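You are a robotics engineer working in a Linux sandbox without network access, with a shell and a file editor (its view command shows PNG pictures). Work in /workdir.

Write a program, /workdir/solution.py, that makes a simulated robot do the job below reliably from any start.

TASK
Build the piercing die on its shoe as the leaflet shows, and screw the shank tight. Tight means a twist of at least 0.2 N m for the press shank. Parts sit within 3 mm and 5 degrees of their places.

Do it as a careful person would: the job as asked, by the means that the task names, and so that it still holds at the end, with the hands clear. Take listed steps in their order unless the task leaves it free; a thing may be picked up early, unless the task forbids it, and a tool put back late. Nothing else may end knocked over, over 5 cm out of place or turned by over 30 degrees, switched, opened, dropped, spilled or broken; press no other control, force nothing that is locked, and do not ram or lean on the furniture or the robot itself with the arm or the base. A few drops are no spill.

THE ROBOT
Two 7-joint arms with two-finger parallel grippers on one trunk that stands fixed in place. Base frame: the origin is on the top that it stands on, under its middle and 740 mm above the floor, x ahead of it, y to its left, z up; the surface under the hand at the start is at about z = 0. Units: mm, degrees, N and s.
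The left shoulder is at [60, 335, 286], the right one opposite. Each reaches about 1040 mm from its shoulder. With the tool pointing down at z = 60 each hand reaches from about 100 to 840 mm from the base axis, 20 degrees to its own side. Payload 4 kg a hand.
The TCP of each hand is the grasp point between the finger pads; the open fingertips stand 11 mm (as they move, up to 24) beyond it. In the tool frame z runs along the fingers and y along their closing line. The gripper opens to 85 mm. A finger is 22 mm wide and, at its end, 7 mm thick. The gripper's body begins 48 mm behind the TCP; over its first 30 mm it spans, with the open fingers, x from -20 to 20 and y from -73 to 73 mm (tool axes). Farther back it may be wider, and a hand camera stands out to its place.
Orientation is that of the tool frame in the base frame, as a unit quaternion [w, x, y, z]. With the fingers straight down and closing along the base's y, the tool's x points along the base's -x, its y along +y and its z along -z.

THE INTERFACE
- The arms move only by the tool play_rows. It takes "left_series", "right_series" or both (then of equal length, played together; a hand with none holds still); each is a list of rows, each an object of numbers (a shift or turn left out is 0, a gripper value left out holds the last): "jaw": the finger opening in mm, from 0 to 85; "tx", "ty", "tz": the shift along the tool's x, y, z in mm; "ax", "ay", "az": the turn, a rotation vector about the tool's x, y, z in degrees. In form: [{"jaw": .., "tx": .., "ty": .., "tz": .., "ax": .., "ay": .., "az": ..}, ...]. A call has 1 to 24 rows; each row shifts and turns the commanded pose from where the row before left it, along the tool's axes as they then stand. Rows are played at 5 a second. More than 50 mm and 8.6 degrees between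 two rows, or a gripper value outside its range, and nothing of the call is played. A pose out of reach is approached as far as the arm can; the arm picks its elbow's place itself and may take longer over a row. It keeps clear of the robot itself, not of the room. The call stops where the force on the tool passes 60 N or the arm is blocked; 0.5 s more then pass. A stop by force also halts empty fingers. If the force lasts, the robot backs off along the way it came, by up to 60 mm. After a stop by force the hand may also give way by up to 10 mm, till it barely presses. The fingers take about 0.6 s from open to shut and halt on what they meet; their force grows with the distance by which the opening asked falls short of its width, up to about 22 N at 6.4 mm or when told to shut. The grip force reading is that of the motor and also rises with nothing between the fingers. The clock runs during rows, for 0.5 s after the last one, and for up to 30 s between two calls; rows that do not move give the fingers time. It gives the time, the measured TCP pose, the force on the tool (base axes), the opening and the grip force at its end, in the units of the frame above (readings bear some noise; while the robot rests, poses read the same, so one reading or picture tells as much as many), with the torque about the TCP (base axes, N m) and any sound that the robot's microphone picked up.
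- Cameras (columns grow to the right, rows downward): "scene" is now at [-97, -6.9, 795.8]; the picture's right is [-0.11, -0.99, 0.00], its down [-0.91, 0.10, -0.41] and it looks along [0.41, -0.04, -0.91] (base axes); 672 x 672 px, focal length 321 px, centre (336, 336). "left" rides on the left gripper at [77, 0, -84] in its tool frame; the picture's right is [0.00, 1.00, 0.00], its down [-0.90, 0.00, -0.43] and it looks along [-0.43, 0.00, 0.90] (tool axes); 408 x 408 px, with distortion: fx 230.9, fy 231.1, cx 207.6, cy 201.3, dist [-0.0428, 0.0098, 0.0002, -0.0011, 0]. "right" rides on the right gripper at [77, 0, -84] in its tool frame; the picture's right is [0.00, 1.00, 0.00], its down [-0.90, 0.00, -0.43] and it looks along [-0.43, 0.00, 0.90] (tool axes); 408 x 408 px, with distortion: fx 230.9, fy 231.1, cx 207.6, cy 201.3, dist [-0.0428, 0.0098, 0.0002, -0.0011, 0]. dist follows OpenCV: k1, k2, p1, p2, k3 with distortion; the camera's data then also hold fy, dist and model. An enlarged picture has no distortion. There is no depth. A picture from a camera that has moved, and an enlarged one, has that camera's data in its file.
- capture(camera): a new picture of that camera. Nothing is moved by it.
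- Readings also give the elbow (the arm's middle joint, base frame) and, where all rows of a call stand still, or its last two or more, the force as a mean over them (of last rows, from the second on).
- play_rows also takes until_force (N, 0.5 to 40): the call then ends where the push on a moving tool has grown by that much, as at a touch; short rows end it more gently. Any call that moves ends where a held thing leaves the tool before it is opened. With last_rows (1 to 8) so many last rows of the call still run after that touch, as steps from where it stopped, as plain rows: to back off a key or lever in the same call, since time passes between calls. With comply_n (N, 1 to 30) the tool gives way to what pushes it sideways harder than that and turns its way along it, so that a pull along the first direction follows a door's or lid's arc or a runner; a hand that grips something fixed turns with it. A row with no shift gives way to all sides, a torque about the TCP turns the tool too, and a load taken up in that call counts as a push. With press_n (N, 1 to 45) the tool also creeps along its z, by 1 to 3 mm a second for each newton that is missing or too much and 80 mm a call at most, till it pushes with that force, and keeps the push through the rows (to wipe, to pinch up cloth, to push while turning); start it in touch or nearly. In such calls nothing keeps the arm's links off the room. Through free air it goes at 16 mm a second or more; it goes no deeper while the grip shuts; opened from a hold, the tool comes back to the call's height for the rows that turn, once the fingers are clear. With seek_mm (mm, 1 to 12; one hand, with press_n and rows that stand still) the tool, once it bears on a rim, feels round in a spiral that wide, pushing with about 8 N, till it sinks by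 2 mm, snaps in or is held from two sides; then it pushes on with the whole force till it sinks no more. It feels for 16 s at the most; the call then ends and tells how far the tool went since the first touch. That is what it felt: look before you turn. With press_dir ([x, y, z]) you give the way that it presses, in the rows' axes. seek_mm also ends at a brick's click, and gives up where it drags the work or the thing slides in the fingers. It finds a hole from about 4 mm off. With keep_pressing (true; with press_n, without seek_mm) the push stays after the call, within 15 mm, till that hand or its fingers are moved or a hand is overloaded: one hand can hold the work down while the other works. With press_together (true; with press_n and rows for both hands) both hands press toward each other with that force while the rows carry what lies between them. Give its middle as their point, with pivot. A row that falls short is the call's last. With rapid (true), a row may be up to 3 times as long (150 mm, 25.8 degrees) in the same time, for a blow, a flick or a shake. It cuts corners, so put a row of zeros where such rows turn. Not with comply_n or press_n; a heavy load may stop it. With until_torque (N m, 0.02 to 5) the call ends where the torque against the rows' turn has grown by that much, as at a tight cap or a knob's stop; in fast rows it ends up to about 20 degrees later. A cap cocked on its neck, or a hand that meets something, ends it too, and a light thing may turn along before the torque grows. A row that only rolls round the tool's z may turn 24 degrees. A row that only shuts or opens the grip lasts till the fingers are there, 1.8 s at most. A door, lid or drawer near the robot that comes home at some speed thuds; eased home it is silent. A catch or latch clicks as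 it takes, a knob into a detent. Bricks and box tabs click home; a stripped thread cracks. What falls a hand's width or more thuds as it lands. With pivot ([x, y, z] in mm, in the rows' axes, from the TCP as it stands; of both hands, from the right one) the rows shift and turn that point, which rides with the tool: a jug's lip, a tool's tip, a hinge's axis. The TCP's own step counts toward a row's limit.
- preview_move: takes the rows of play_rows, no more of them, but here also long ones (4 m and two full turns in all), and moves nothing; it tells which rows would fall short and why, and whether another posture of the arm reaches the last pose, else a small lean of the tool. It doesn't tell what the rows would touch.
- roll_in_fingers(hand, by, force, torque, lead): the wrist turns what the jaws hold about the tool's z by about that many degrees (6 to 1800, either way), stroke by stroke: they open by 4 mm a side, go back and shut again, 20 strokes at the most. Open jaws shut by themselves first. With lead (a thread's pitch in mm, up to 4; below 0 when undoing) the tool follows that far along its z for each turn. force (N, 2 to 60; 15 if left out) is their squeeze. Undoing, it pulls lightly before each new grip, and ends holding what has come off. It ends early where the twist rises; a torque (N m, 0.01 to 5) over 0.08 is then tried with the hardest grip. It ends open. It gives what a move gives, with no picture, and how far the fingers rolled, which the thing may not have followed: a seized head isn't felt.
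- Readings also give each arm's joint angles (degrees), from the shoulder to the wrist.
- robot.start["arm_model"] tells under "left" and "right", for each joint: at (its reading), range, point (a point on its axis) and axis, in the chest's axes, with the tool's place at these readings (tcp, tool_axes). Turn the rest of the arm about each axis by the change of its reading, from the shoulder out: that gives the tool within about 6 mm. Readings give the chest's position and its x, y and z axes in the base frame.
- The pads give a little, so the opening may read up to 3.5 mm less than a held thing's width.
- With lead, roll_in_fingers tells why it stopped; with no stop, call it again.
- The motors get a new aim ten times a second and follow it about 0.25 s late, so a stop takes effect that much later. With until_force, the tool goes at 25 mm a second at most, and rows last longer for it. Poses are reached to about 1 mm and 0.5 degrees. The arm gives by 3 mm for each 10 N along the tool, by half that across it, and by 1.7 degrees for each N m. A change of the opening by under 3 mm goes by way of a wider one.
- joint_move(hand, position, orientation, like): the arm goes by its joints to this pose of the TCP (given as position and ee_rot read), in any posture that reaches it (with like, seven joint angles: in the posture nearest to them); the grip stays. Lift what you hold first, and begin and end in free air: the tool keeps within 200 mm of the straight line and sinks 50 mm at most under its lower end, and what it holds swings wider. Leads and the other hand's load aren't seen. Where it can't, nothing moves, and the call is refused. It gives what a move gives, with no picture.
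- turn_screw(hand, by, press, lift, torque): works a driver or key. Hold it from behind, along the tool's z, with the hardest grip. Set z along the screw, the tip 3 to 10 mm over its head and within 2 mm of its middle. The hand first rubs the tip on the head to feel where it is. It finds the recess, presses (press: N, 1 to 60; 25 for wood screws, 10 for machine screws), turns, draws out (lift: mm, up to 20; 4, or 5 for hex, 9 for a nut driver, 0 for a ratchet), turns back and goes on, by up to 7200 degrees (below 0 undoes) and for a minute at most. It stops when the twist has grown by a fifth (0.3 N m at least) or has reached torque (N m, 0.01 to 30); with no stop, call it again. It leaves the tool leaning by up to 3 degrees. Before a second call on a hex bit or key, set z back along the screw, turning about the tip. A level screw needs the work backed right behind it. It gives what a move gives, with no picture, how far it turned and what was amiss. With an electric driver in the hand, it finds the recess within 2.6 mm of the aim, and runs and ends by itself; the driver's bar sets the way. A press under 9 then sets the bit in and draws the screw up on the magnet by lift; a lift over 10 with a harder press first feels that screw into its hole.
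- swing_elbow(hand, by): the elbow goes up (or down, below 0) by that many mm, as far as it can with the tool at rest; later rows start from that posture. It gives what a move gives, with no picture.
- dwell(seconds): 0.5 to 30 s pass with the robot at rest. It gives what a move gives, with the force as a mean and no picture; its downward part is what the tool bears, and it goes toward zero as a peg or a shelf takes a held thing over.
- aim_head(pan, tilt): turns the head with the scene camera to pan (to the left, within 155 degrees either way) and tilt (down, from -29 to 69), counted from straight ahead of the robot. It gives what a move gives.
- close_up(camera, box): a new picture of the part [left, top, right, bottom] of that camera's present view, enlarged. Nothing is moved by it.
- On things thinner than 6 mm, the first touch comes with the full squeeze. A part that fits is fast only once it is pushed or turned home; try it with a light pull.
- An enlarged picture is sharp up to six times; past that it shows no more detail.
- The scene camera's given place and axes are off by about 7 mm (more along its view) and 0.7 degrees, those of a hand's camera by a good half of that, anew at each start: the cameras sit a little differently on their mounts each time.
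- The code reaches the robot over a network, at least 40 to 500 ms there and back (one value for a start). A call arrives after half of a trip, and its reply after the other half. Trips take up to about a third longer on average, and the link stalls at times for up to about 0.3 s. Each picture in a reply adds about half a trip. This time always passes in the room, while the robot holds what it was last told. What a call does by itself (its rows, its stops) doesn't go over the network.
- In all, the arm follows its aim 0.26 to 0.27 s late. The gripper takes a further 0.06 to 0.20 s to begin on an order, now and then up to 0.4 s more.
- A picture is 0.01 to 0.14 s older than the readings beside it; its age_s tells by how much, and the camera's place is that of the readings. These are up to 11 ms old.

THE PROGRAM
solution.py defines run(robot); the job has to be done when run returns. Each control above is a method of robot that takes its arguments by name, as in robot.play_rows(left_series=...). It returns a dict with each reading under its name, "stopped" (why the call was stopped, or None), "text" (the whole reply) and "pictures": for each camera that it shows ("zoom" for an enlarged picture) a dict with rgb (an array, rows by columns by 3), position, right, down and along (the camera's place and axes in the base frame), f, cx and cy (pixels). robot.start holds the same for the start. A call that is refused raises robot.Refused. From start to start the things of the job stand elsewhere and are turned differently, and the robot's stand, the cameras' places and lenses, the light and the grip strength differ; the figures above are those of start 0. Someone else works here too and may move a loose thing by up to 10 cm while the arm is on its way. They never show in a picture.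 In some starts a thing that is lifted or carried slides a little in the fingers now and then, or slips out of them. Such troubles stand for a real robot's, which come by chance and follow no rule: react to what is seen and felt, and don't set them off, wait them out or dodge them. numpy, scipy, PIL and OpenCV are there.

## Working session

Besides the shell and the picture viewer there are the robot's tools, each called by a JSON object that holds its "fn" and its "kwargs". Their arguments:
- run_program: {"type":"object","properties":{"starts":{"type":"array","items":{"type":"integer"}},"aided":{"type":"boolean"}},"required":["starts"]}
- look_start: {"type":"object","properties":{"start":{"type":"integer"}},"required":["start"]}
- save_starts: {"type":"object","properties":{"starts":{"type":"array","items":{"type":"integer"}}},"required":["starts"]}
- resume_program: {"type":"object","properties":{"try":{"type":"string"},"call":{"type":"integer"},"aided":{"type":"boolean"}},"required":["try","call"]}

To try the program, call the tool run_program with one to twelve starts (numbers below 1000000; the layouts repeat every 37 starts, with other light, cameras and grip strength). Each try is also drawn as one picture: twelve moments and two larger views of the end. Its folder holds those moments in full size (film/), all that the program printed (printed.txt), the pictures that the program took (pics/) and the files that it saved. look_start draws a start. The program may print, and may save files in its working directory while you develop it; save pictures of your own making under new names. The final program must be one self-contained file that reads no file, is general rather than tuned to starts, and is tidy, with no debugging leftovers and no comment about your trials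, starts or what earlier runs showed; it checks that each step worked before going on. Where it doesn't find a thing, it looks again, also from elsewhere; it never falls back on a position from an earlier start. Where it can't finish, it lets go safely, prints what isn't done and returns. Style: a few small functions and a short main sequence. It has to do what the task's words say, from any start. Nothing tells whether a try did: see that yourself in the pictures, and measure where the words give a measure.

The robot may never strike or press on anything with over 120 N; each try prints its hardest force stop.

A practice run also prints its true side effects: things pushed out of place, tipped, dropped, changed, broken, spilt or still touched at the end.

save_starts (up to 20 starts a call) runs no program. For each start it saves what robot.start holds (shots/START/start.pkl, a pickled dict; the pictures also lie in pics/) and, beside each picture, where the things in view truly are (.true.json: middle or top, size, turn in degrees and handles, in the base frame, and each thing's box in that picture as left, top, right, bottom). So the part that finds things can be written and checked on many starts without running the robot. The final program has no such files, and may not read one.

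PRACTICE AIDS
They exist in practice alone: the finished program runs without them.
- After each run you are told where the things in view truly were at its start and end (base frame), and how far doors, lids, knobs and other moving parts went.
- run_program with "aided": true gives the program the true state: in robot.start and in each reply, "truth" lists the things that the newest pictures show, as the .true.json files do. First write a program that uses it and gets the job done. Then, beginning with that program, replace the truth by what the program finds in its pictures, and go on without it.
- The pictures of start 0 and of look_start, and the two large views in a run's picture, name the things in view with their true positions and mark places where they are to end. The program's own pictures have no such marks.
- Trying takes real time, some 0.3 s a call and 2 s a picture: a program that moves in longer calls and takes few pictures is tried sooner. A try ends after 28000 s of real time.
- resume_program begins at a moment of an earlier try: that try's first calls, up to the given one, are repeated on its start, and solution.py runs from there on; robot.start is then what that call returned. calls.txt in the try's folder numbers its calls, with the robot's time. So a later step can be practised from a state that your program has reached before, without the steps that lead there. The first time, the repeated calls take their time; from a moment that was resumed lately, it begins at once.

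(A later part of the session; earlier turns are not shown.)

```bash
cd /workdir; cp solution.py dev/final_c.txt; ls runs | tail -5
```

```text
030_start73
031_start72
031_start73
031_start74
031_start75
```

{"fn": "run_program", "kwargs": {"starts": [229,236,244,250,254,255]}}

```text
start 229: the program ran to its end; ended at 1140 s after 593 calls; force stops 0; side effects: none; picture: runs/032_start229/film.png
truly, at the start (base frame, mm): guide pillar middle [196.0, 121.0, 74.0], turned 4.0 degrees; die button middle [615.0, -24.0, 8.0], turned 100.0 degrees; die spring middle [528.0, -58.0, 25.0], turned -110.0 degrees; round punch middle [374.0, 165.0, 29.0], turned 59.0 degrees; guide pillar middle [241.0, 124.0, 74.0], turned 4.0 degrees; die button middle [306.0, -108.0, 8.0], turned -9.0 degrees; die spring middle [674.0, 181.0, 25.0], turned 176.0 degrees; round punch middle [354.0, -74.0, 29.0], turned 77.0 degrees; die block middle [246.0, 331.0, 8.0], turned 31.0 degrees; stripper bridge middle [186.0, -19.0, 7.0], turned -83.0 degrees; punch plate middle [845.0, -128.0, 8.0], turned 35.0 degrees; top plate middle [986.0, 112.0, 8.0], turned -85.0 degrees; press shank middle [769.0, 47.0, 34.0], turned 171.0 degrees; leaflet middle [590.0, 323.0, 133.0], turned 0.0 degrees; pillar holder middle [256.0, 125.0, 17.0], turned 4.0 degrees
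truly, at the end (base frame, mm): guide pillar middle [512.0, 90.0, 66.0], turned -62.0 degrees; die button middle [610.0, 90.0, 33.0], turned 108.0 degrees; die spring middle [512.0, 90.0, 55.0], turned -79.0 degrees; round punch middle [610.0, 90.0, 78.0], turned 63.0 degrees; guide pillar middle [668.0, 90.0, 66.0], turned 1.0 degrees; die button middle [570.0, 90.0, 33.0], turned -16.0 degrees; die spring middle [668.0, 90.0, 55.0], turned 173.0 degrees; round punch middle [570.0, 90.0, 78.0], turned 143.0 degrees; die block middle [590.0, 90.0, 33.0], turned 0.0 degrees; stripper bridge middle [590.0, 90.0, 48.0], turned 180.0 degrees; punch plate middle [590.0, 90.0, 88.0], turned 0.0 degrees; top plate middle [590.0, 90.0, 104.0], turned -180.0 degrees; press shank middle [590.0, 90.0, 120.0], turned -173.0 degrees; leaflet middle [590.0, 323.0, 133.0], turned 0.0 degrees; shank holder middle [850.0, 175.0, 17.0], turned 0.0 degrees; pillar holder middle [255.0, 125.0, 17.0], turned 5.0 degrees
Trying again: the stripper bridge slipped out of the fingers.
Trying again: the top plate is not where it was.
Trying again: the top plate is not where it was.
The die is built and its shank is tight.

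start 236: the program ran to its end; ended at 991 s after 561 calls; force stops 0; side effects: none; picture: runs/032_start236/film.png
truly, at the start (base frame, mm): guide pillar middle [207.0, 111.0, 74.0], turned -20.0 degrees; die button middle [658.0, 1.0, 8.0], turned 52.0 degrees; die spring middle [771.0, 4.0, 25.0], turned 174.0 degrees; round punch middle [509.0, -53.0, 29.0], turned 62.0 degrees; guide pillar middle [249.0, 95.0, 74.0], turned -20.0 degrees; die button middle [821.0, -13.0, 8.0], turned 54.0 degrees; die spring middle [642.0, 189.0, 25.0], turned -122.0 degrees; round punch middle [460.0, -58.0, 29.0], turned 23.0 degrees; die block middle [561.0, -171.0, 8.0], turned 35.0 degrees; stripper bridge middle [345.0, -64.0, 7.0], turned -151.0 degrees; punch plate middle [859.0, -172.0, 8.0], turned -59.0 degrees; top plate middle [972.0, 146.0, 8.0], turned -108.0 degrees; press shank middle [755.0, 172.0, 34.0], turned -17.0 degrees; leaflet middle [590.0, 323.0, 133.0], turned 0.0 degrees; pillar holder middle [263.0, 90.0, 17.0], turned -20.0 degrees
truly, at the end (base frame, mm): guide pillar middle [512.0, 90.0, 66.0], turned -20.0 degrees; die spring middle [512.0, 89.0, 55.0], turned 143.0 degrees; round punch middle [610.0, 90.0, 78.0], turned 94.0 degrees; guide pillar middle [668.0, 90.0, 66.0], turned 115.0 degrees; die spring middle [669.0, 89.0, 55.0], turned -121.0 degrees; round punch middle [570.0, 90.0, 78.0], turned 28.0 degrees; die block middle [590.0, 90.0, 33.0], turned 0.0 degrees; stripper bridge middle [590.0, 90.0, 48.0], turned -180.0 degrees; punch plate middle [590.0, 90.0, 88.0], turned 0.0 degrees; top plate middle [590.0, 90.0, 104.0], turned 180.0 degrees; press shank middle [590.0, 90.0, 120.0],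 turned -75.0 degrees; leaflet middle [590.0, 323.0, 133.0], turned 0.0 degrees; shank holder middle [850.0, 175.0, 17.0], turned 0.0 degrees; pillar holder middle [263.0, 90.0, 17.0], turned -20.0 degrees
Trying again: the punch plate is not where it was.
Trying again: the punch plate is not where it was.
The die is built and its shank is tight.

start 244: the program ran to its end; ended at 882 s after 584 calls; force stops 0; side effects: none; picture: runs/032_start244/film.png
truly, at the start (base frame, mm): guide pillar middle [217.0, 35.0, 74.0], turned 10.0 degrees; die button middle [641.0, 183.0, 8.0], turned -104.0 degrees; die spring middle [518.0, -64.0, 25.0], turned -46.0 degrees; round punch middle [218.0, 171.0, 29.0], turned 60.0 degrees; guide pillar middle [262.0, 44.0, 74.0], turned 10.0 degrees; die button middle [439.0, 42.0, 8.0], turned -160.0 degrees; die spring middle [703.0, -53.0, 25.0], turned 153.0 degrees; round punch middle [463.0, -11.0, 29.0], turned -8.0 degrees; die block middle [576.0, -186.0, 8.0], turned -138.0 degrees; stripper bridge middle [431.0, -92.0, 7.0], turned -5.0 degrees; punch plate middle [944.0, 29.0, 8.0], turned -38.0 degrees; top plate middle [786.0, -42.0, 8.0], turned 77.0 degrees; press shank middle [675.0, 29.0, 34.0], turned 125.0 degrees; leaflet middle [568.0, 321.0, 133.0], turned 2.0 degrees; pillar holder middle [276.0, 46.0, 17.0], turned 10.0 degrees
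truly, at the end (base frame, mm): guide pillar middle [512.0, 90.0, 66.0], turned 71.0 degrees; die button middle [611.0, 89.0, 33.0], turned -27.0 degrees; die spring middle [512.0, 90.0, 55.0], turned -11.0 degrees; round punch middle [570.0, 89.0, 78.0], turned 145.0 degrees; guide pillar middle [668.0, 90.0, 66.0], turned -5.0 degrees; die button middle [570.0, 90.0, 33.0], turned -72.0 degrees; die spring middle [669.0, 90.0, 55.0], turned 150.0 degrees; round punch middle [610.0, 90.0, 78.0], turned -9.0 degrees; die block middle [590.0, 90.0, 33.0], turned 0.0 degrees; stripper bridge middle [590.0, 90.0, 48.0], turned 0.0 degrees; punch plate middle [590.0, 90.0, 88.0], turned 0.0 degrees; top plate middle [590.0, 90.0, 104.0], turned 0.0 degrees; press shank middle [590.0, 90.0, 120.0], turned 125.0 degrees; leaflet middle [568.0, 321.0, 133.0], turned 2.0 degrees; shank holder middle [850.0, 175.0, 17.0], turned 0.0 degrees; pillar holder middle [276.0, 46.0, 17.0], turned 10.0 degrees
Trying again: the die block slipped out of the fingers.
Trying again: the stripper bridge slipped out of the fingers.
Trying again: the left hand was held up on its way.
Trying again: the punch plate is not where it was.
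The die is built and its shank is tight.

start 250: the program ran to its end; ended at 1014 s after 571 calls; force stops 0; side effects: none; picture: runs/032_start250/film.png
truly, at the start (base frame, mm): guide pillar middle [561.0, 236.0, 74.0], turned -119.0 degrees; die button middle [346.0, 177.0, 8.0], turned 152.0 degrees; die spring middle [-6.0, 153.0, 25.0], turned -59.0 degrees; round punch middle [416.0, 20.0, 29.0], turned -54.0 degrees; guide pillar middle [540.0, 196.0, 74.0], turned -119.0 degrees; die button middle [184.0, -132.0, 8.0], turned -68.0 degrees; die spring middle [135.0, -102.0, 25.0], turned -178.0 degrees; round punch middle [425.0, 268.0, 29.0], turned 141.0 degrees; die block middle [281.0, 388.0, 8.0], turned 80.0 degrees; stripper bridge middle [133.0, 70.0, 7.0], turned 57.0 degrees; punch plate middle [-97.0, -71.0, 8.0], turned 117.0 degrees; top plate middle [17.0, -211.0, 8.0], turned -123.0 degrees; press shank middle [207.0, -360.0, 34.0], turned -128.0 degrees; leaflet middle [432.0, -161.0, 133.0], turned -134.0 degrees; pillar holder middle [532.0, 183.0, 17.0], turned -119.0 degrees; shank holder middle [159.0, -230.0, 17.0], turned -135.0 degrees
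truly, at the end (base frame, mm): guide pillar middle [228.0, -41.0, 66.0], turned 149.0 degrees; die button middle [297.0, 29.0, 33.0], turned 179.0 degrees; die spring middle [228.0, -41.0, 55.0], turned -43.0 degrees; round punch middle [297.0, 29.0, 78.0], turned -56.0 degrees; guide pillar middle [338.0, 69.0, 66.0], turned -130.0 degrees; round punch middle [269.0, 0.0, 78.0], turned 55.0 degrees; die block middle [283.0, 14.0, 33.0], turned 45.0 degrees; stripper bridge middle [283.0, 14.0, 48.0], turned 45.0 degrees; punch plate middle [283.0, 14.0, 88.0], turned -135.0 degrees; top plate middle [283.0, 14.0, 104.0], turned -135.0 degrees; press shank middle [283.0, 14.0, 120.0], turned 170.0 degrees; leaflet middle [432.0, -161.0, 133.0], turned -134.0 degrees; shank holder middle [159.0, -230.0, 17.0], turned -135.0 degrees; pillar holder middle [532.0, 183.0, 17.0], turned -119.0 degrees
Trying again: the guide pillar slipped out of the fingers.
The die is built and its shank is tight.

start 254: the program ran to its end; ended at 452 s after 255 calls; force stops 0; side effects: none; picture: runs/032_start254/film.png
truly, at the start (base frame, mm): guide pillar middle [400.0, 249.0, 74.0], turned -85.0 degrees; die button middle [206.0, -139.0, 8.0], turned 93.0 degrees; die spring middle [245.0, -266.0, 25.0], turned -36.0 degrees; round punch middle [332.0, 179.0, 6.0], turned 92.0 degrees; guide pillar middle [404.0, 204.0, 74.0], turned -85.0 degrees; die button middle [135.0, 159.0, 8.0], turned -80.0 degrees; die spring middle [517.0, -478.0, 25.0], turned -76.0 degrees; round punch middle [254.0, 85.0, 29.0], turned -121.0 degrees; die block middle [280.0, -10.0, 8.0], turned 179.0 degrees; stripper bridge middle [155.0, 9.0, 7.0], turned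 -87.0 degrees; punch plate middle [188.0, -476.0, 8.0], turned 122.0 degrees; top plate middle [375.0, -470.0, 8.0], turned -88.0 degrees; press shank middle [259.0, -94.0, 34.0], turned -170.0 degrees; shank holder middle [475.0, -400.0, 17.0], turned -90.0 degrees; leaflet middle [611.0, -54.0, 133.0], turned -93.0 degrees; pillar holder middle [405.0, 189.0, 17.0], turned -85.0 degrees
truly, at the end (base frame, mm): guide pillar middle [400.0, 249.0, 74.0], turned -85.0 degrees; die button middle [390.0, -120.0, 33.0], turned 136.0 degrees; die spring middle [245.0, -266.0, 25.0], turned -36.0 degrees; round punch middle [332.0, 179.0, 6.0], turned 92.0 degrees; guide pillar middle [404.0, 204.0, 74.0], turned -85.0 degrees; die button middle [352.0, -22.0, 8.0], turned -81.0 degrees; die spring middle [517.0, -478.0, 25.0], turned -76.0 degrees; round punch middle [254.0, 85.0, 29.0], turned -121.0 degrees; die block middle [390.0, -140.0, 33.0], turned 90.0 degrees; stripper bridge middle [155.0, 9.0, 7.0], turned -87.0 degrees; punch plate middle [188.0, -476.0, 8.0], turned 122.0 degrees; top plate middle [375.0, -470.0, 8.0], turned -88.0 degrees; press shank middle [259.0, -94.0, 34.0], turned -170.0 degrees
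Trying again: the die button slipped out of the fingers.
Trying again: no hand can get at the die button.
Trying again: no hand can get at the die button.
Trying again: no hand can get at the die button.
Trying again: no hand can get at the die button.
Trying again: no hand can get at the die button.
Trying again: no hand can get at the die button.
Trying again: no hand can get at the die button.
Trying again: no hand can get at the die button.
Trying again: no hand can get at the die button.
Trying again: no hand can get at the die button.
Trying again: no hand can get at the die button.
Trying again: no hand can get at the die button.
Trying again: no hand can get at the die button.
Trying again: no hand can get at the die button.
Trying again: no hand can get at the die button.
Trying again: no hand can get at the die button.
Trying again: no hand can get at the die button.
Stopped: the die button could not be seated. Not done: die button, stripper bridge, guide pillar, guide pillar, die spring, die spring, punch plate, round punch, round punch, top plate, press shank, tightening the shank

start 255: the program ran to its end; ended at 873 s after 495 calls; force stops 0; side effects: none; picture: runs/032_start255/film.png
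truly, at the start (base frame, mm): guide pillar middle [351.0, 353.0, 74.0], turned -91.0 degrees; die button middle [58.0, 71.0, 8.0], turned -139.0 degrees; die spring middle [119.0, -180.0, 25.0], turned 86.0 degrees; round punch middle [124.0, 81.0, 29.0], turned -24.0 degrees; guide pillar middle [350.0, 308.0, 74.0], turned -91.0 degrees; die button middle [211.0, -29.0, 8.0], turned -25.0 degrees; die spring middle [114.0, 16.0, 25.0], turned 122.0 degrees; round punch middle [182.0, 49.0, 29.0], turned -148.0 degrees; die block middle [53.0, 181.0, 8.0], turned 19.0 degrees; stripper bridge middle [229.0, 280.0, 7.0], turned -12.0 degrees; punch plate middle [167.0, -344.0, 8.0], turned 84.0 degrees; top plate middle [277.0, -253.0, 8.0], turned -91.0 degrees; press shank middle [454.0, -279.0, 34.0], turned -157.0 degrees; leaflet middle [510.0, 24.0, 133.0], turned -88.0 degrees; pillar holder middle [350.0, 293.0, 17.0], turned -91.0 degrees; shank holder middle [375.0, -250.0, 17.0], turned -90.0 degrees
truly, at the end (base frame, mm): guide pillar middle [290.0, -68.0, 66.0], turned -151.0 degrees; guide pillar middle [290.0, 88.0, 66.0], turned -166.0 degrees; die button middle [290.0, 30.0, 33.0], turned 69.0 degrees; round punch middle [290.0, 30.0, 78.0], turned -163.0 degrees; die block middle [290.0, 10.0, 33.0], turned -90.0 degrees; stripper bridge middle [290.0, 10.0, 48.0], turned -90.0 degrees; punch plate middle [290.0, 10.0, 88.0], turned -90.0 degrees; top plate middle [290.0, 10.0, 104.0], turned -91.0 degrees; press shank middle [290.0, 10.0, 120.0], turned -78.0 degrees; leaflet middle [510.0, 24.0, 133.0], turned -88.0 degrees; shank holder middle [375.0, -250.0, 17.0], turned -90.0 degrees; pillar holder middle [350.0, 293.0, 17.0],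 turned -91.0 degrees
Trying again: the punch plate is not where it was.
The die is built and its shank is tight.
```

View /workdir/runs/032_start254/film.png

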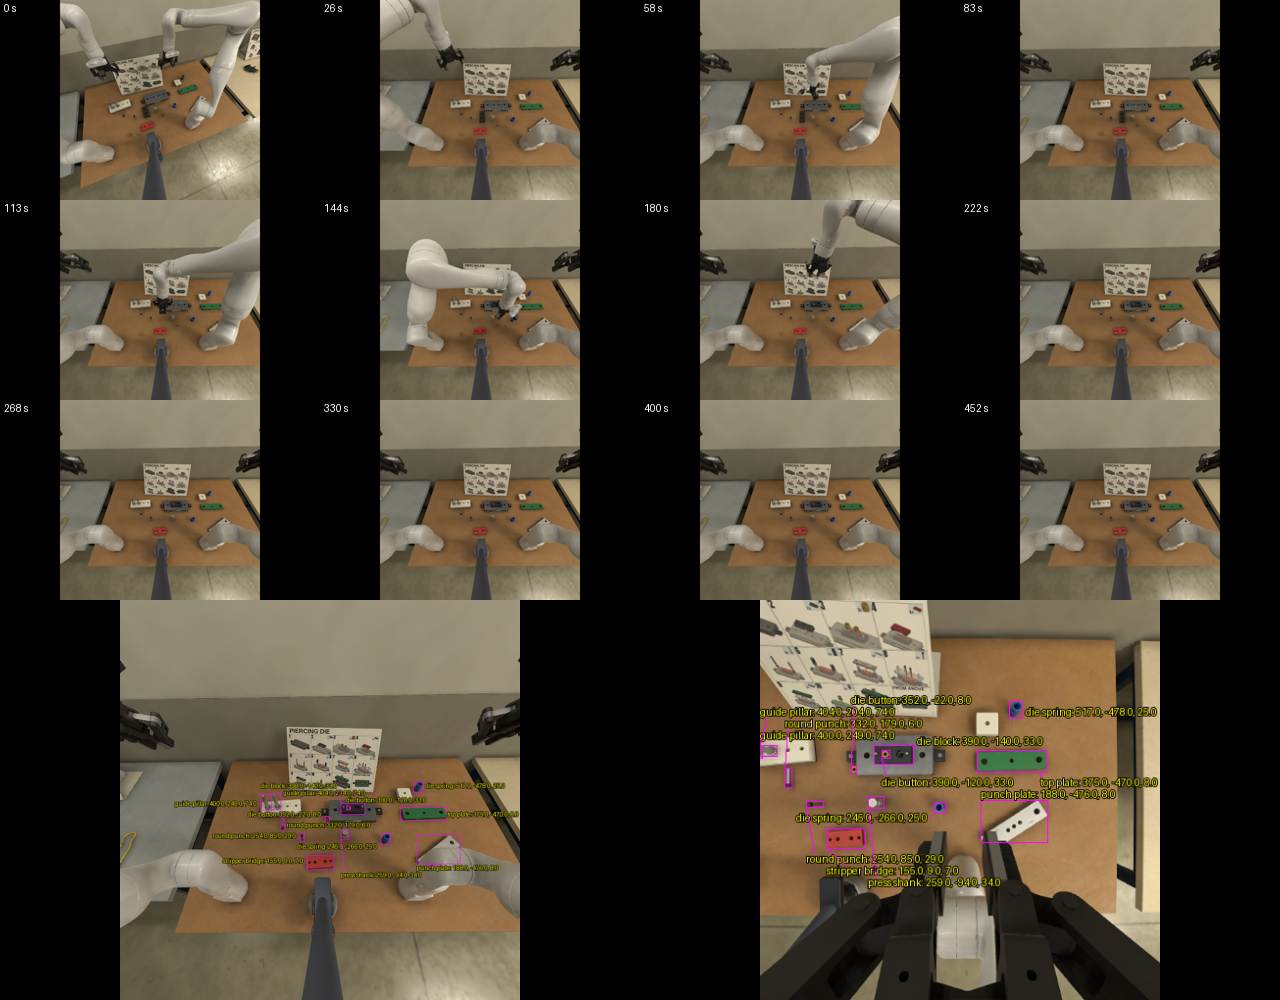

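```bash
cd /workdir; cat dev/p2_plan.py; ls runs/032_start254 runs/032_start254/film; tail -5 runs/032_start254/calls.txt | cut -c1-200
```

```text
# ---------------------------------------------------------------- planning

CARRY = 160                 # height of a part's foot while it is carried
LEVER = 80                  # N mm that a part gripped off its middle may put on the pads
PARKED = np.array([0, -30, 0, 85, 0, 100, 0], float)


class Scene:
    """What is known to stand on the bench."""

    def __init__(self):
        self.things, self.bench = [], None
        self.gone = []          # things that turned out not to be where they were thought to be
        self.astray = set()     # kinds of which one may lie on its side, or on another thing

    def forget(self, thing):
        self.things.remove(thing)
        self.gone.append(thing)
        self.astray.add(thing.kind)

    def all(self, kind):
        return [thing for thing in self.things if thing.kind is kind]

    def loose(self, kind):
        return [thing for thing in self.all(kind) if not thing.seated]

    def lacks(self, kind):
        return len(self.all(kind)) < kind.count

    def fills(self, seat):
        return any(thing.seated and thing.pose is seat for thing in self.things)

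    @property
    def shoe(self):
        return self.all(SHOE)[0].pose

    def solids(self, but=None):
        return [each for thing in self.things if thing is not but for each in solids_of(thing)]

    def room(self):
        """The leaflet, with a margin round its sheet, and the wall behind it."""
        leaflet = self.all(LEAFLET)[0]
        side = np.sign((inv(self.shoe) @ leaflet.pose)[1, 3])
        wall = solid(self.shoe @ shift(y=side * (WALL + 500)), 0, 2000, 5000, 1000)
        return solids_of(leaflet) + [solid(leaflet.pose, -12, 4, 430, 312), wall]

    def round_about(self, part):
        """All that may stand in a part's way on the bench."""
        return self.solids(but=part) + self.room() + TRUNK + BASES


def points_on(box, step, margin=0):
    """A grid of points over the top of a box, at z = 0."""
    frame, (x, y, _), _ = box
    grid = np.mgrid[margin - x:x - margin:step, margin - y:y - margin:step, 0:1].reshape(3, -1).T
    return apply(frame, grid) * [1, 1, 0]


def heading(pose):
    """Where a thing points on the bench: its length, or its top if it lies on its side."""
    axis = pose[:3, 0] if upright(pose) else pose[:3, 2]
    return np.degrees(np.arctan2(axis[1], axis[0]))


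def spins(kind, pose):
    """The turns about its own axis that make no difference to a part."""
    return range(0, 360, 15 if kind.round and upright(pose) else 180)


def width_of(kind, grip):
    """The opening of the jaws on a part that has this pose in the tool frame."""
    if abs(grip[1, 2]) > 0.7:
        return kind.height
    by_the_shaft = kind is PUNCH and (inv(grip) @ shift(z=20))[2, 3] < 37
    return 2 * kind.sections[0][2] if by_the_shaft else kind.width


def floor_of(thing):
    """The height of the face that a thing rests on."""
    return thing.pose[2, 3] - (0 if upright(thing.pose) else thing.kind.lying[0])


def grasps(thing, lean, offset, lengthwise):
    """Tool poses that hold a part off its usual grip by so much, leaning about the jaws' closing line."""
    kind, width, tools = thing.kind, thing.kind.height if lengthwise else thing.kind.width, []
    aside, along = offset, kind.grip
    if not upright(thing.pose):
        aside, along = (offset, kind.height / 2) if lengthwise else (0, kind.lying[2] + offset)
    middle, tip = thing.pose @ shift(z=along), [-np.clip(lean / 5, -8, 8), 0, fingertip(width)]
    for angle in spins(kind, thing.pose):
        tool = turn(z=heading(thing.pose) + angle + 90 * lengthwise) @ shift(aside) @ DOWN @ turn(y=lean)
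        tool[:3, 3] += middle[:3, 3] - [0, 0, kind.pinch] - tool[:3, :3] @ tip
        tool[2, 3] += max(0, floor_of(thing) + 2.2 - lowest_finger(tool, width))
        tools.append(tool)
    return np.array(tools)


def lowest_finger(tool, jaw):
    return apply(tool, np.array([[x, 0, fingertip(jaw)] for x in (-11, 11)]))[:, 2].min()


def is_seat(goal):
    return goal[2, 3] > 0 and upright(goal)


def releases(kind, goal, grip):
    """Tool poses at which a part, held with this grip, is let go at its goal."""
    tools = np.array([goal @ turn(z=angle) @ inv(grip) for angle in (spins(kind, goal) if upright(goal) else [0])])
    short = (goal[2, 3] + kind.sunk) * is_seat(goal) + 1.8 - lowest_finger(tools[0], width_of(kind, grip))
    return shift(z=max(0, short)) @ tools


def raised(tools, rise, slant=0):
    """Tool poses raised by so much: straight up or, with a slant of 1, drawn back along their lean."""
    high = tools.copy()
    high[..., :3, 3] += rise * ([0, 0, 1] - slant * tools[..., :3, 2] * [1, 1, 0])
    return high


def swept(poses, way):
    """A pose, or a stack of them, at steps along a straight way."""
    return np.array([shift(*share * way) @ poses for share in np.linspace(0, 1, 16)])


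@dataclass
class Option:
    """A tool pose, with the pose and the posture in which the arm hovers over it."""
    cost: float = np.inf
    tool: np.ndarray = None
    hover: np.ndarray = None
    joints: np.ndarray = None
    jaw: float = 0.0
    slant: float = 0.0


class Reach:
    """What one arm can get to without touching anything."""

    def __init__(self, side, scene):
        self.side, self.scene = side, scene
        self.shoulder = np.array([60, side * 332, 286], float)
        self.joints = PARKED * 1
        self.other_arm = [BASES[side > 0], solid(shift(60, -side * 335), 230, 650, 66),
                          solid(shift(55, -side * 335), 480, 900, 560, 160)]
        self.let_downs = []         # poses that the arm did not get to

    def room(self):
        return self.scene.room() + TRUNK + self.other_arm

    def costs(self, tools, rise, load=0.0, slant=0):
        """For each pose the cost of going up from it by rise, and the posture up there."""
        best, joints = np.full(len(tools), np.inf), np.zeros((len(tools), 7))
        for swivel in SWIVELS:
            low, fine = inverse(self.shoulder, tools, swivel)
            high, fine_too = inverse(self.shoulder, raised(tools, rise, slant), swivel)
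            use = np.flatnonzero(fine & fine_too & (np.abs(high - low).max(1) < 60))
            if not len(use):
                continue
            both = np.stack([low[use], high[use]])
            links = forward(self.shoulder, both.reshape(-1, 7))[1]
            gap = distance(links, self.room() + BENCH).min(1).reshape(2, -1).min(0) - LINK
            cramped = (15 - (LIMITS - np.abs(both))).clip(0).sum(2) + (35 - both[..., 3]).clip(0)
            cramped += 2 * (15 - np.abs(both[..., 5])).clip(0)
            levers = np.stack([links[:len(use), 5], links[:len(use), -1], tools[use, :3, 3]], -1)
            moment = np.linalg.norm(((levers - self.shoulder[:, None]) @ [19, 21, 12 + load])[:, :2], axis=1) / 1000
            behind_trunk = (links[:len(use), -1, :2] * [1, self.side] < 0).all(1)
            cost = (abs(swivel) / 20 + cramped.max(0) / 12 + (60 - gap).clip(0) / 15 + 5 * (moment - MOMENT).clip(0)
                    + 12 * behind_trunk + np.abs(high[use] - self.joints).max(1) / 200)
            better = (gap > 15) & (cost < best[use])
            best[use[better]], joints[use[better]] = cost[better], high[use[better]]
        for pose in self.let_downs:
            off = np.abs(tools - pose)
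            best += 7 * (off[:, :3, :3].max((1, 2)) < 0.3) * (off[:, :2, 3].max(1) < 30 + slant * 100)
        return best, joints

    def option(self, tools, jaws, rise, part=None, slant=0):
        """The best of these tool poses, for jaws that open and shut there, round the part if any."""
        cost, joints = self.costs(tools, rise, part.kind.weight if part else 0, slant) if len(tools) else ([], [])
        use = np.flatnonzero(np.isfinite(cost))
        if not len(use):
            return Option()
        balls = np.vstack([gripper_balls(jaw) for jaw in jaws])
        others = self.scene.solids(but=part) + self.room() + BASES
        own = clearance(tools[use], gripper_balls(max(jaws)), solids_of(part) if part else [])
        way = np.array([raised(tools[use], z, slant) for z in (10, rise / 4, rise / 2, rise)])
        gap = clearance(way, balls, others).min(0)
        if part:
            load = way @ inv(tools[use]) @ part.pose
            gap = np.minimum(gap, clearance(load, balls_of(part.kind, np.eye(4)), TRUNK[1:]).min(0))
        free = (clearance(tools[use], balls, others + BENCH) > 1.2) & (gap > 3) & (own > 2)
        cost = np.where(free, cost[use] + (18 - gap).clip(0) / 3, np.inf)
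        best = np.argmin(cost)
        tool = tools[use[best]]
        return Option(cost[best], tool, raised(tool, rise, slant), joints[use[best]], max(jaws), slant)

    def pick(self, part, goal, lean, offset=0, lengthwise=False, height=CARRY, spare=18, slant=0):
        """The best grip with this lean that does not leave the tool leaning too much at the goal."""
        tools = grasps(part, lean, offset, lengthwise)
        width, most = width_of(part.kind, inv(tools[0]) @ part.pose), 4 + (part.kind.lean if is_seat(goal) else 50)
        tools = tools[-(goal @ inv(part.pose) @ tools)[:, 2, 2] > np.cos(np.radians(most))]
        return self.option(tools, (width, min(85, width + spare)), max(50, height - part.pose[2, 3]), part, slant)

    def place(self, part, grip, goal):
        away, part.pose = part.pose, shift(z=-1000)
        width = width_of(part.kind, grip)
        option = self.option(releases(part.kind, goal, grip), (width, width + 10), CARRY - goal[2, 3])
        part.pose = away
        return option

    def vantage(self, point, back, roll=None):
        """A pose that far back from a point, from which the hand camera sees it; and the wrist's roll there."""
        tools = np.array([shift(*point) @ turn(z=angle) @ DOWN @ turn(y=lean) @ shift(z=-back)
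                          for angle in range(0, 360, 15) for lean in (0, 15, -15, 30, 45)])
        cost, joints = self.costs(tools, 0)
        cost += 40 * (1 + tools[:, 2, 2]) + (0 if roll is None else np.abs(joints[:, 6] - roll) / 10)
        cost[clearance(tools, gripper_balls(85), self.room() + BASES + self.scene.solids() + LOW_AIR) < 35] = np.inf
        best = np.argmin(cost)
        return Option(cost[best], tools[best], tools[best], joints[best])


@dataclass
class Plan:
    """An arm takes a part at a pick, and carries it to a goal or slides it there along a way."""
    cost: float = np.inf
    arm: Reach = None
    part: Thing = None
    pick: Option = None
    goal: np.ndarray = None
    way: np.ndarray = None


def ways_to_grip(part, goal):
    """Cost, lean, offset, whether lengthwise, height of the lift, spare opening and slant; plainest first.
    A lean below zero turns the camera toward the bench. Spare grips only serve to get a part into the open."""
    kind, leans = part.kind, range(-50, 51, 10)
    middle = [(0, lean, 0) for lean in leans]
    edge = [(8, lean, offset) for lean in (-10, 0, 10) for offset in (7, -7)]
    holds = [(*hold, False) for hold in middle + (edge if kind.round and upright(part.pose) else [])]
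    if not kind.round:
        offset = min(22, LEVER / kind.weight)
        holds += [(offset / 6, lean, side * offset, False) for lean in leans for side in (1, -1)]
    elif not upright(part.pose) and not upright(goal):
        holds += [(5, lean, grip - kind.lying[2], False) for lean in leans for grip in kind.lying[3:]]
        holds += [(5 + cost, *hold, True) for cost, *hold in middle + edge if kind.height < 70]
    lifts = [(0, CARRY, 18, 0), (6, 90, 11, 0)] + [(5, CARRY, 18, 1)] * (kind is not PILLAR)
    return sorted((abs(lean) / 7 + max(0, -20 - lean) / 8 + cost + more, lean, *hold, *lift)
                  for (cost, lean, *hold), (more, *lift) in product(holds, lifts))


def plan(arms, part, goal, limit=np.inf):
    """The arm and the pick that take a part to a goal at the least cost."""
    best = Plan(limit)
    for base, *way in ways_to_grip(part, goal):
        for rank, arm in enumerate(arms):
            cost = base + 1.5 * rank
            if cost >= best.cost:
                continue
            pick = arm.pick(part, goal, *way)
            cost += pick.cost
            if cost < best.cost:
                cost += arm.place(part, inv(pick.tool) @ part.pose, goal).cost
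            if cost < best.cost:
                best = Plan(cost, arm, part, pick, goal)
    return best if best.arm else Plan()


def plan_from(pose, arms, part, seat, limit):
    """The plan that there would be if the part stood at that pose."""
    here, part.pose = part.pose, pose
    best = plan(arms, part, seat, limit)
    part.pose = here
    return best


def free_spots(scene, part):
    """Poses on the bench with room round them, best first; a part that has fallen over may stay on its side."""
    kind, others = part.kind, scene.round_about(part)
    standing = [turn(z=angle) for angle in ((0,) if kind.round else (0, 60, 120))]
    ways = [standing] if upright(part.pose) or kind.height < 2 * kind.width else []
    if not upright(part.pose):
        ways.append([turn(z=angle) @ kind.on_its_side for angle in range(0, 360, 90)])
    for rests in ways:
        spots = np.array([shift(*point) @ rest for point in points_on(scene.bench, 70, 100) for rest in rests])
        room = clearance(spots, balls_of(kind, np.eye(4)), others)
        worth = room.clip(max=70) - np.array([apart(spot, shift(450)) for spot in spots]) / 8
        yield from [spots[i] for i in np.argsort(-worth) if room[i] > 25][:25 * len(rests)]


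def plan_halfway(arms, part, seat, limit):
    """How a part can be set down at a spot from where it can be taken to its seat; a button that
    is still on its side there has to be stood up first."""
    ways = product(ways_to_grip(part, part.pose), arms)
    if any(base + arm.pick(part, part.pose, *way).cost < limit for (base, *way), arm in ways):
        for spot in free_spots(arms[0].scene, part):
            then = shift(*spot[:2, 3]) if part.kind is BUTTON and not upright(spot) else seat
            onward = plan_from(spot, arms, part, then, 8 if upright(spot) else 20)
            best = plan(arms, part, spot, limit) if onward.arm else Plan()
            if best.arm:
                return best
    return Plan()


def trail(part, hitch, way, drawbar):
    """The poses through which a flat part goes when it is drawn along at a point of its length:
    it swings in like a trailer whose wheels are that far behind."""
    tail, poses = hitch - np.sign(hitch) * drawbar, [part.pose]
    for _ in range(16):
        front, back = apply(poses[-1], np.array([[hitch, 0, 0], [tail, 0, 0]]))
        x, y, _ = (front + way / 16 - back) * np.sign(hitch)
        poses.append(shift(*front + way / 16) @ turn(z=np.degrees(np.arctan2(y, x))) @ shift(-hitch))
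    return np.array(poses)


def drags(arms, part):
    """The drags that bring a flat part toward the open bench in front of the shoe, and touch nothing."""
    scene = arms[0].scene
    others, balls = scene.round_about(part), balls_of(part.kind, np.eye(4))
    front = shift(*(2 * scene.shoe - scene.all(LEAFLET)[0].pose)[:2, 3])
    for side, length, angle in product((1, -1), (50, 100, 150), range(0, 360, 30)):
        hitch, way = side * (part.kind.sections[0][2] / 2 - 20), length * turn(z=angle)[:3, 0]
        trails = np.array([trail(part, hitch, way, drawbar) for drawbar in (110, 170, 280)])
        gaps, end = clearance(trails, balls, others).min(0), trails[1, -1]
        gain = apart(part.pose, front) - apart(end, front)
        if gaps.min() > min(12, gaps[0] - 1) and gain > -55:
            touch = plan_touch(arms, part, (part.pose @ shift(hitch, 0, part.kind.height))[:3, 3], way)
            if touch.arm:
                yield replace(touch, goal=end, cost=touch.cost + (150 - gain) / 8 + max(0, 30 - gaps[-1]) / 3)


def plan_drag(arms, part, seat, limit):
    """How closed fingertips can draw a flat part to where it can be gripped or, with no limit, just nearer."""
    for best in () if part.kind.round else sorted(drags(arms, part), key=lambda drag: drag.cost)[:16]:
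        if limit == np.inf or plan_from(best.goal, arms, part, seat, limit - 5).arm:
            return best
    return Plan()


def plan_touch(arms, part, spot, way):
    """How closed fingertips can be set on a spot of a part and moved along a way from there."""
    best = Plan()
    for lean, arm in product((0, 20, 35, 45, 52, 58), arms):
        x, y, _ = spot - arm.shoulder
        tools = np.array([turn(z=np.degrees(np.arctan2(y, x)) + angle + 90 + side * 90) @ DOWN @ turn(y=side * lean)
                          @ shift(side * 11 * np.sign(lean), 0, -24)
                          for side in (1, -1) for angle in (0, 25, -25, 70, -70, 120, -120)])
        tools = shift(*spot + [0, 0, 3]) @ tools
        tools = tools[np.isfinite(arm.costs(shift(*way) @ tools, 80)[0])]
        sweep = swept(shift(z=-10) @ tools, way)
        gaps = clearance(sweep, gripper_balls(0), arm.scene.solids(but=part) + arm.room()).min(0)
        option = arm.option(tools[gaps > 18], (0,), 90)
        if option.cost + lean / 10 < best.cost:
            best = Plan(option.cost + lean / 10, arm, part, option, way=way)
    return best


def escapes(part, others):
    """How a round part can slide past the others: the cost, a frame just behind it with x toward it, and the way."""
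    balls = balls_of(part.kind, part.pose)
    for angle, veer, length in product(range(0, 360, 30), (0, 15, -15), (50, 100, 170)):
        frame = shift(*balls[:, :2].mean(0), floor_of(part)) @ turn(z=heading(part.pose) + angle)
        x, y, _ = apply(inv(frame), balls[:, :3]).T
        way = length * (frame @ turn(z=veer))[:3, 0]
        gaps = clearance(swept(shift(), way), balls, others)
        if gaps.min() > min(8, gaps[0] - 3):
            start = frame @ shift((x - balls[:, 3]).min() - 12, y[np.argmin(x + np.abs(y) / 4)])
            yield length / 40 + max(0, 40 - gaps[-1]) / 3 + 2 * (angle % 180 > 0), start, way


def pushes(part, others):
    """The pushes in which the fingertips meet enough of a round part, and nothing else: cost, tool poses and way."""
    face = np.mgrid[-11:11:9j, 0:1, 12:23:5].reshape(3, 9, -1).T
    for (cost, start, way), aside, lean in product(escapes(part, others), (0, 6, -6, 10, -10), range(-30, 31, 15)):
        tool = start @ shift(0, aside, 2.5 + abs(lean) / 5.5) @ turn(z=90) @ DOWN @ turn(y=lean) @ shift(z=-24)
        met = distance(apply(swept(tool, 45 * way / np.linalg.norm(way))[:, None], face), solids_of(part)) < -0.5
        share = met.any((0, 1)).mean()
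        if share > 0.2:
            tools = np.array([tool, tool @ turn(z=180)])
            free = clearance(swept(tools, way), gripper_balls(0), others).min(0) > 1.5
            yield cost + 3 / share + abs(lean) / 15, tools[free], way


def plan_push(arms, part, seat, limit):
    """How closed fingertips can push a round part that is hemmed in to where it has more room."""
    others, best = arms[0].scene.round_about(part), Plan(limit)
    for (cost, tools, way), arm in product(pushes(part, others) if part.kind.round else (), arms):
        if len(tools) and cost < best.cost:
            option = arm.option(tools[np.isfinite(arm.costs(shift(*way) @ tools, 90)[0])], (0,), 130)
            if cost + option.cost < best.cost:
                best = Plan(cost + option.cost, arm, part, option, shift(*way) @ part.pose, way)
    return best


def decide(arms, parts, seat):
    """The plan that takes one of these parts to the seat, or else nearer to it."""
    means = ((plan, 22), (plan_halfway, 22), (plan_drag, 22), (plan, 30), (plan_halfway, 30),
             (plan_drag, np.inf), (plan, np.inf), (plan_halfway, np.inf), (plan_push, np.inf))
    for (planner, limit), part in product(means, parts):
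        best = planner(arms, part, seat, limit)
        if best.arm:
            return best
    for part in parts:
        arms[0].scene.forget(part)      # so that it is looked for anew
    raise Trouble(f"no hand can get at the {parts[0].kind.name}")
runs/032_start254:
calls.txt
film
film.png
pics
printed.txt
solution.py

runs/032_start254/film:
00_0s.png
01_26s.png
02_58s.png
03_83s.png
04_113s.png
05_144s.png
06_180s.png
07_222s.png
08_268s.png
09_330s.png
10_400s.png
11_452s.png
251 450.3 s close_up
252 450.7 s close_up
253 451.0 s close_up
254 451.3 s close_up
255 451.7 s close_up
```

```bash
cd /workdir; cat dev/p1_model.py
```

```text
"""Build the piercing die on its shoe and screw the press shank tight.

The head camera maps the bench, and the hand cameras are calibrated on the shoe. Each part is
then measured from close by, gripped, measured again in the fingers and eased into its seat.
Poses are 4 x 4 matrices in the base frame; lengths are in mm and angles in degrees.
"""
import re
from contextlib import suppress
from dataclasses import dataclass, replace
from functools import cache, cached_property
from itertools import product

import cv2
import numpy as np
from scipy import ndimage
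from scipy.optimize import least_squares
from scipy.spatial.transform import Rotation


class Trouble(Exception):
    """A step did not work."""


# ---------------------------------------------------------------- poses

def shift(x=0.0, y=0.0, z=0.0):
    pose = np.eye(4)
    pose[:3, 3] = x, y, z
    return pose


def turn(x=0.0, y=0.0, z=0.0):
    pose = np.eye(4)
    pose[:3, :3] = Rotation.from_rotvec([x, y, z], degrees=True).as_matrix()
    return pose


def nudge(six):
    return shift(*six[:3]) @ turn(*six[3:6])


def apply(pose, points):
    """Points carried by a pose, or by each pose of a stack."""
    return points @ np.swapaxes(pose[..., :3, :3], -1, -2) + pose[..., None, :3, 3]


def rotvec(pose):
    return Rotation.from_matrix(pose[:3, :3]).as_rotvec(degrees=True)


def apart(a, b):
    return np.linalg.norm(a[:3, 3] - b[:3, 3])


inv = np.linalg.inv
DOWN = turn(y=180)


# ---------------------------------------------------------------- the things of the job

@dataclass(eq=False)
class Kind:
    """A shape that stands on its origin, z up. Its sections are (bottom, top, radius) if it is
    round, else (bottom, top, length, width); rings are the circles (x, z, radius) that show."""
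    name: str
    colour: str
    sections: tuple
    rings: tuple = ()
    grip: float = 0.0       # height of the middle of the grip
    pinch: float = 0.0      # how far the fingertips reach below that
    width: float = 0.0      # opening of the jaws on it
    weight: float = 0.5     # in N
    count: int = 1          # how many of them there are
    lean: float = 50.0      # most that the tool may lean when it seats the part
    sunk: float = 0.0       # how much of its height is out of the fingers' reach once it is seated
    lying: tuple = ()       # if it has fallen over: the height of its origin, its slope, its grip and spare grips

    @property
    def round(self):
        return len(self.sections[0]) == 3

    @property
    def height(self):
        return self.sections[-1][1]

    @property
    def on_its_side(self):
        return shift(z=self.lying[0]) @ turn(y=90 - self.lying[1])


def bores(z, *pairs):
    return tuple({(side * x, z, r) for x, r in pairs for side in (1, -1)})


SHOE = Kind("shoe", "grey", ((0, 25, 216.4, 110.2),), bores(25, (78, 8.6), (20, 7.4)))
LEAFLET = Kind("leaflet", "light", ((0, 1, 421, 304),))
RACK = Kind("pillar holder", "light", ((0, 33, 180, 70),))
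CUP = Kind("shank holder", "light", ((0, 33, 60, 60),), bores(33, (0, 5.5)))
BLOCK = Kind("die block", "dark", ((0, 16, 104, 48),), bores(16, (20, 10.65), (42, 4.85)), 9.5, 6.5, 48, 5.2)
STRIPPER = Kind("stripper bridge", "red", ((0, 14, 104, 48),), bores(14, (20, 6.25), (42, 4.85)), 9, 6, 48, 1.7)
PUNCH_PLATE = Kind("punch plate", "light", ((0, 16, 196, 54),),
                   bores(16, (78, 8.85), (20, 5.7), (0, 5.7)), 9.5, 6.5, 54, 4)
TOP_PLATE = Kind("top plate", "green", ((0, 16, 196, 54),), bores(16, (78, 8.85), (0, 6.15)), 9.5, 6.5, 54, 4)
BUTTON = Kind("die button", "brass", ((0, 16, 10),), ((0, 16, 9), (0, 16, 5.33), (0, 1, 9.8)),
              11, 5, 20, count=2, lean=10, sunk=16, lying=(10, 0, 11, 3, 15))
PILLAR = Kind("guide pillar", "grey", ((0, 20, 8), (20, 25, 13.5), (25, 118, 8), (118, 122, 5.35)),
              ((0, 122, 5.35), (0, 118, 8), (0, 25, 13.3), (0, 25, 8)),
              105, 12, 16, 2.1, 2, lying=(15, -3.4, 80, 50, 106))
SPRING = Kind("die spring", "blue", ((0, 50, 13),), ((0, 50, 13), (0, 50, 8.75), (0, 0, 13)),
              37, 11, 27, count=2, sunk=29, lying=(13, 0, 34, 14))
PUNCH = Kind("round punch", "dark", ((0, 47, 4.9), (47, 57, 7.4)), ((0, 56.2, 7.4), (0, 47, 7.4), (0, 0.5, 4.8)),
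             52, 11, 15, count=2, sunk=47, lying=(4.9, 3, 53, 26, 8))
SHANK = Kind("press shank", "grey", ((0, 26, 4.3), (26, 38, 14.3), (38, 68, 12.4)),
             ((0, 68, 11.4), (0, 51.5, 12.4), (0, 1, 4)), 56, 11, 25, 1.7, lying=(14.9, -2, 57, 50))
BLUNT = (RACK, CUP)         # of their rounded edges, only the outermost show
LOOSE = (RACK, CUP, TOP_PLATE, STRIPPER, PUNCH_PLATE, BLOCK, SPRING, BUTTON, PILLAR, SHANK, PUNCH)

PILLAR_IN_RACK = 13         # height of a pillar's foot in its holder
LEAFLET_LEAN = 60           # slope of the leaflet's face
WALL = 335                  # the bench ends at a wall this far behind the shoe's middle


@dataclass(eq=False)
class Thing:
    kind: Kind
    pose: np.ndarray
    seated: bool = False


def upright(pose):
    return pose[2, 2] > 0.7


def solid(pose, bottom, top, *size):
    """An upright box or cylinder: its frame, its half sizes and its radius."""
    half = (0, 0, size[0]) if len(size) == 1 else (size[0] / 2, size[1] / 2, 0)
    return pose @ shift(z=(bottom + top) / 2), np.array([*half[:2], (top - bottom) / 2]), half[2]


def solids_of(thing):
    pose = thing.pose
    solids = [solid(pose, *section) for section in thing.kind.sections]
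    if thing.kind is SHOE:
        solids += [solid(pose @ shift(x), 25, 54, 4) for x in (42, -42)]
        solids.append(solid(pose, 0, 24, 280, 30))
    if thing.kind is LEAFLET:
        solids += [solid(pose, -12, 0, 421, 304), solid(pose @ shift(y=-45), -90, 0, 420, 200)]
    return solids


def distance(points, solids, horizon=125.0):
    """Signed distance from each point to the nearest of the solids, up to the horizon."""
    rows = np.ascontiguousarray(points.reshape(-1, 3).T, np.float32)
    low, high = rows.min(1, initial=1e4), rows.max(1, initial=-1e4)
    nearest = np.full(rows.shape[1], horizon, np.float32)
    for frame, half, radius in solids:
        extent = np.abs(frame[:3, :3]) @ half + radius + horizon
        if (frame[:3, 3] + extent > low).all() and (frame[:3, 3] - extent < high).all():
            axes = frame[:3, :3].T.astype(np.float32)
            x, y, z = np.abs(axes @ rows - np.float32(axes @ frame[:3, 3:])) - np.float32(half[:, None])
            nearest = np.minimum(nearest, beyond(beyond(x, y) - np.float32(radius), z))
    return nearest.reshape(points.shape[:-1])


def beyond(a, b):
    """Signed distance from a corner, for points that are a and b outside its two faces."""
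    return np.sqrt(np.maximum(a, 0) ** 2 + np.maximum(b, 0) ** 2) + np.minimum(np.maximum(a, b), 0)


def clearance(poses, balls, solids):
    """Least gap to the solids of balls (x, y, z, radius) that ride on each of the poses."""
    return (distance(apply(poses, balls[:, :3]), solids) - balls[:, 3]).min(-1)


def balls_of(kind, pose):
    """Balls that stand for a part at a pose."""
    balls = []
    for bottom, top, *size in kind.sections:
        if kind.round:
            balls += [(0, 0, z, size[0]) for z in np.linspace(bottom + 4, top - 4, int((top - bottom) / 15) + 2)]
        else:
            balls += [(x, y, top / 2, 9) for x in np.linspace(-1, 1, 11) * (size[0] / 2 - 7)
                      for y in np.linspace(-1, 1, 3) * (size[1] / 2 - 7)]
    balls = np.array(balls, float)
    return np.c_[apply(pose, balls[:, :3]), balls[:, 3]]


# ---------------------------------------------------------------- the robot's own shape and joints

UPPER_ARM, FOREARM, WRIST, LINK = 420.8, 314.3, 309.5, 50
LIMITS = np.array([165, 115, 165, 139, 165, 110, 160])
SWIVELS = (0, 20, -20, 45, -45)
MOMENT = 33.5               # N m that the shoulder lifts with ease
TRUNK = [solid(shift(), 0, 90, 56), solid(shift(-25), 88, 108, 192, 52), solid(shift(-10), 0, 900, 24),
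         solid(shift(-70), 730, 900, 160, 130)]
BASES = [solid(shift(60, side * 335), 0, 335, 60) for side in (1, -1)]      # with the room that the robot leaves them
BENCH = [solid(shift(), -200, 0, 5000, 5000)]
LOW_AIR = [solid(shift(), -200, 108, 5000, 5000)]      # where there may be things that were not seen


def fingertip(jaw):
    """How far the fingertips stand beyond the TCP."""
    return float(np.interp(jaw, [0, 25, 40, 54, 70, 85], [24, 23.9, 22.7, 20.4, 16.3, 10.8]))


def gripper_balls(jaw):
    tip, gap = fingertip(jaw), jaw / 2
    half = [(x, y, tip - back, 0) for x in (-11, 0, 11) for back in (0, 12, 24)
            for y in (gap, gap + 8 + back / 6)]
    half += [(x, gap + 12, tip - 42, 11) for x in (-5, 5)]
    half += [(0, gap / 2 + 30, tip / 2 - 50, 17), (0, gap / 4 + 43, -65, 18), (0, 22, -68, 21), (55, 28, -160, 28)]
    middle = [(77, 0, -98, 24), (50, 0, -125, 24)] + [(0, 0, z, 52) for z in range(-100, -311, -42)]
    return np.array(half + [(x, -y, z, r) for x, y, z, r in half] + middle, float)


def finger_solids(tool, jaw):
    """What hides the hand camera's view."""
    tip, gap = fingertip(jaw), jaw / 2
    solids = [solid(tool, -140, -50, 50, 150)]
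    for side in (1, -1):
        solids.append(solid(tool @ shift(y=side * (gap + 5)), tip - 40, tip + 1, 24, 12))
        solids.append(solid(tool @ shift(y=side * (gap + 24)), -60, tip - 33, 40, 50))
    return solids


def spin(order, angles):
    return Rotation.from_euler(order, angles, degrees=True).as_matrix()


def forward(shoulder, joints):
    """Tool poses, and points along the arm, for rows of joint angles."""
    upper = spin("ZY", joints[:, :2])
    fore = upper @ spin("ZY", joints[:, 2:4])
    tools = np.tile(np.eye(4), (len(joints), 1, 1))
    tools[:, :3, :3] = fore @ spin("ZYZ", joints[:, 4:]) * [-1, -1, 1]
    elbow = shoulder + UPPER_ARM * upper[:, :, 2]
    wrist = elbow + FOREARM * fore[:, :, 2]
    tools[:, :3, 3] = wrist + WRIST * tools[:, :3, 2]
    links = [shoulder + t * (elbow - shoulder) for t in np.linspace(0.3, 1, 6)]
    links += [elbow + t * (wrist - elbow) for t in np.linspace(0.2, 1, 5)]
    return tools, np.stack(links, 1)


def inverse(shoulder, tools, swivel):
    """Joint angles for tool poses with the third joint at swivel, and whether they are usable."""
    reach = tools[:, :3, 3] - WRIST * tools[:, :3, 2] - shoulder
    span, level = np.linalg.norm(reach, axis=1), np.hypot(reach[:, 0], reach[:, 1])
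    bend = np.arccos(((span ** 2 - UPPER_ARM ** 2 - FOREARM ** 2) / (2 * UPPER_ARM * FOREARM)).clip(-1, 1))
    out = FOREARM * np.sin(bend)
    aside = np.arcsin((out * np.sin(np.radians(swivel)) / level).clip(-1, 1))
    pitch = (np.arctan2(level * np.cos(aside), reach[:, 2])
             - np.arctan2(out * np.cos(np.radians(swivel)), UPPER_ARM + FOREARM * np.cos(bend)))
    arm = np.degrees(np.c_[np.arctan2(reach[:, 1], reach[:, 0]) - aside, pitch, 0 * bend + np.radians(swivel), bend])
    rest = np.swapaxes(spin("ZY", arm[:, :2]) @ spin("ZY", arm[:, 2:]), 1, 2) @ tools[:, :3, :3] * [-1, -1, 1]
    flip = np.where(rest[:, 0, 2] < 0, -1, 1)
    joints = np.c_[arm, np.degrees(np.c_[np.arctan2(flip * rest[:, 1, 2], flip * rest[:, 0, 2]),
                                         flip * np.arccos(rest[:, 2, 2].clip(-1, 1)),
                                         np.arctan2(flip * rest[:, 2, 1], -flip * rest[:, 2, 0])])]
    return joints, (np.abs(joints) < LIMITS).all(1) & (joints[:, 3] > 20) & (np.abs(aside) < 1.1)
```

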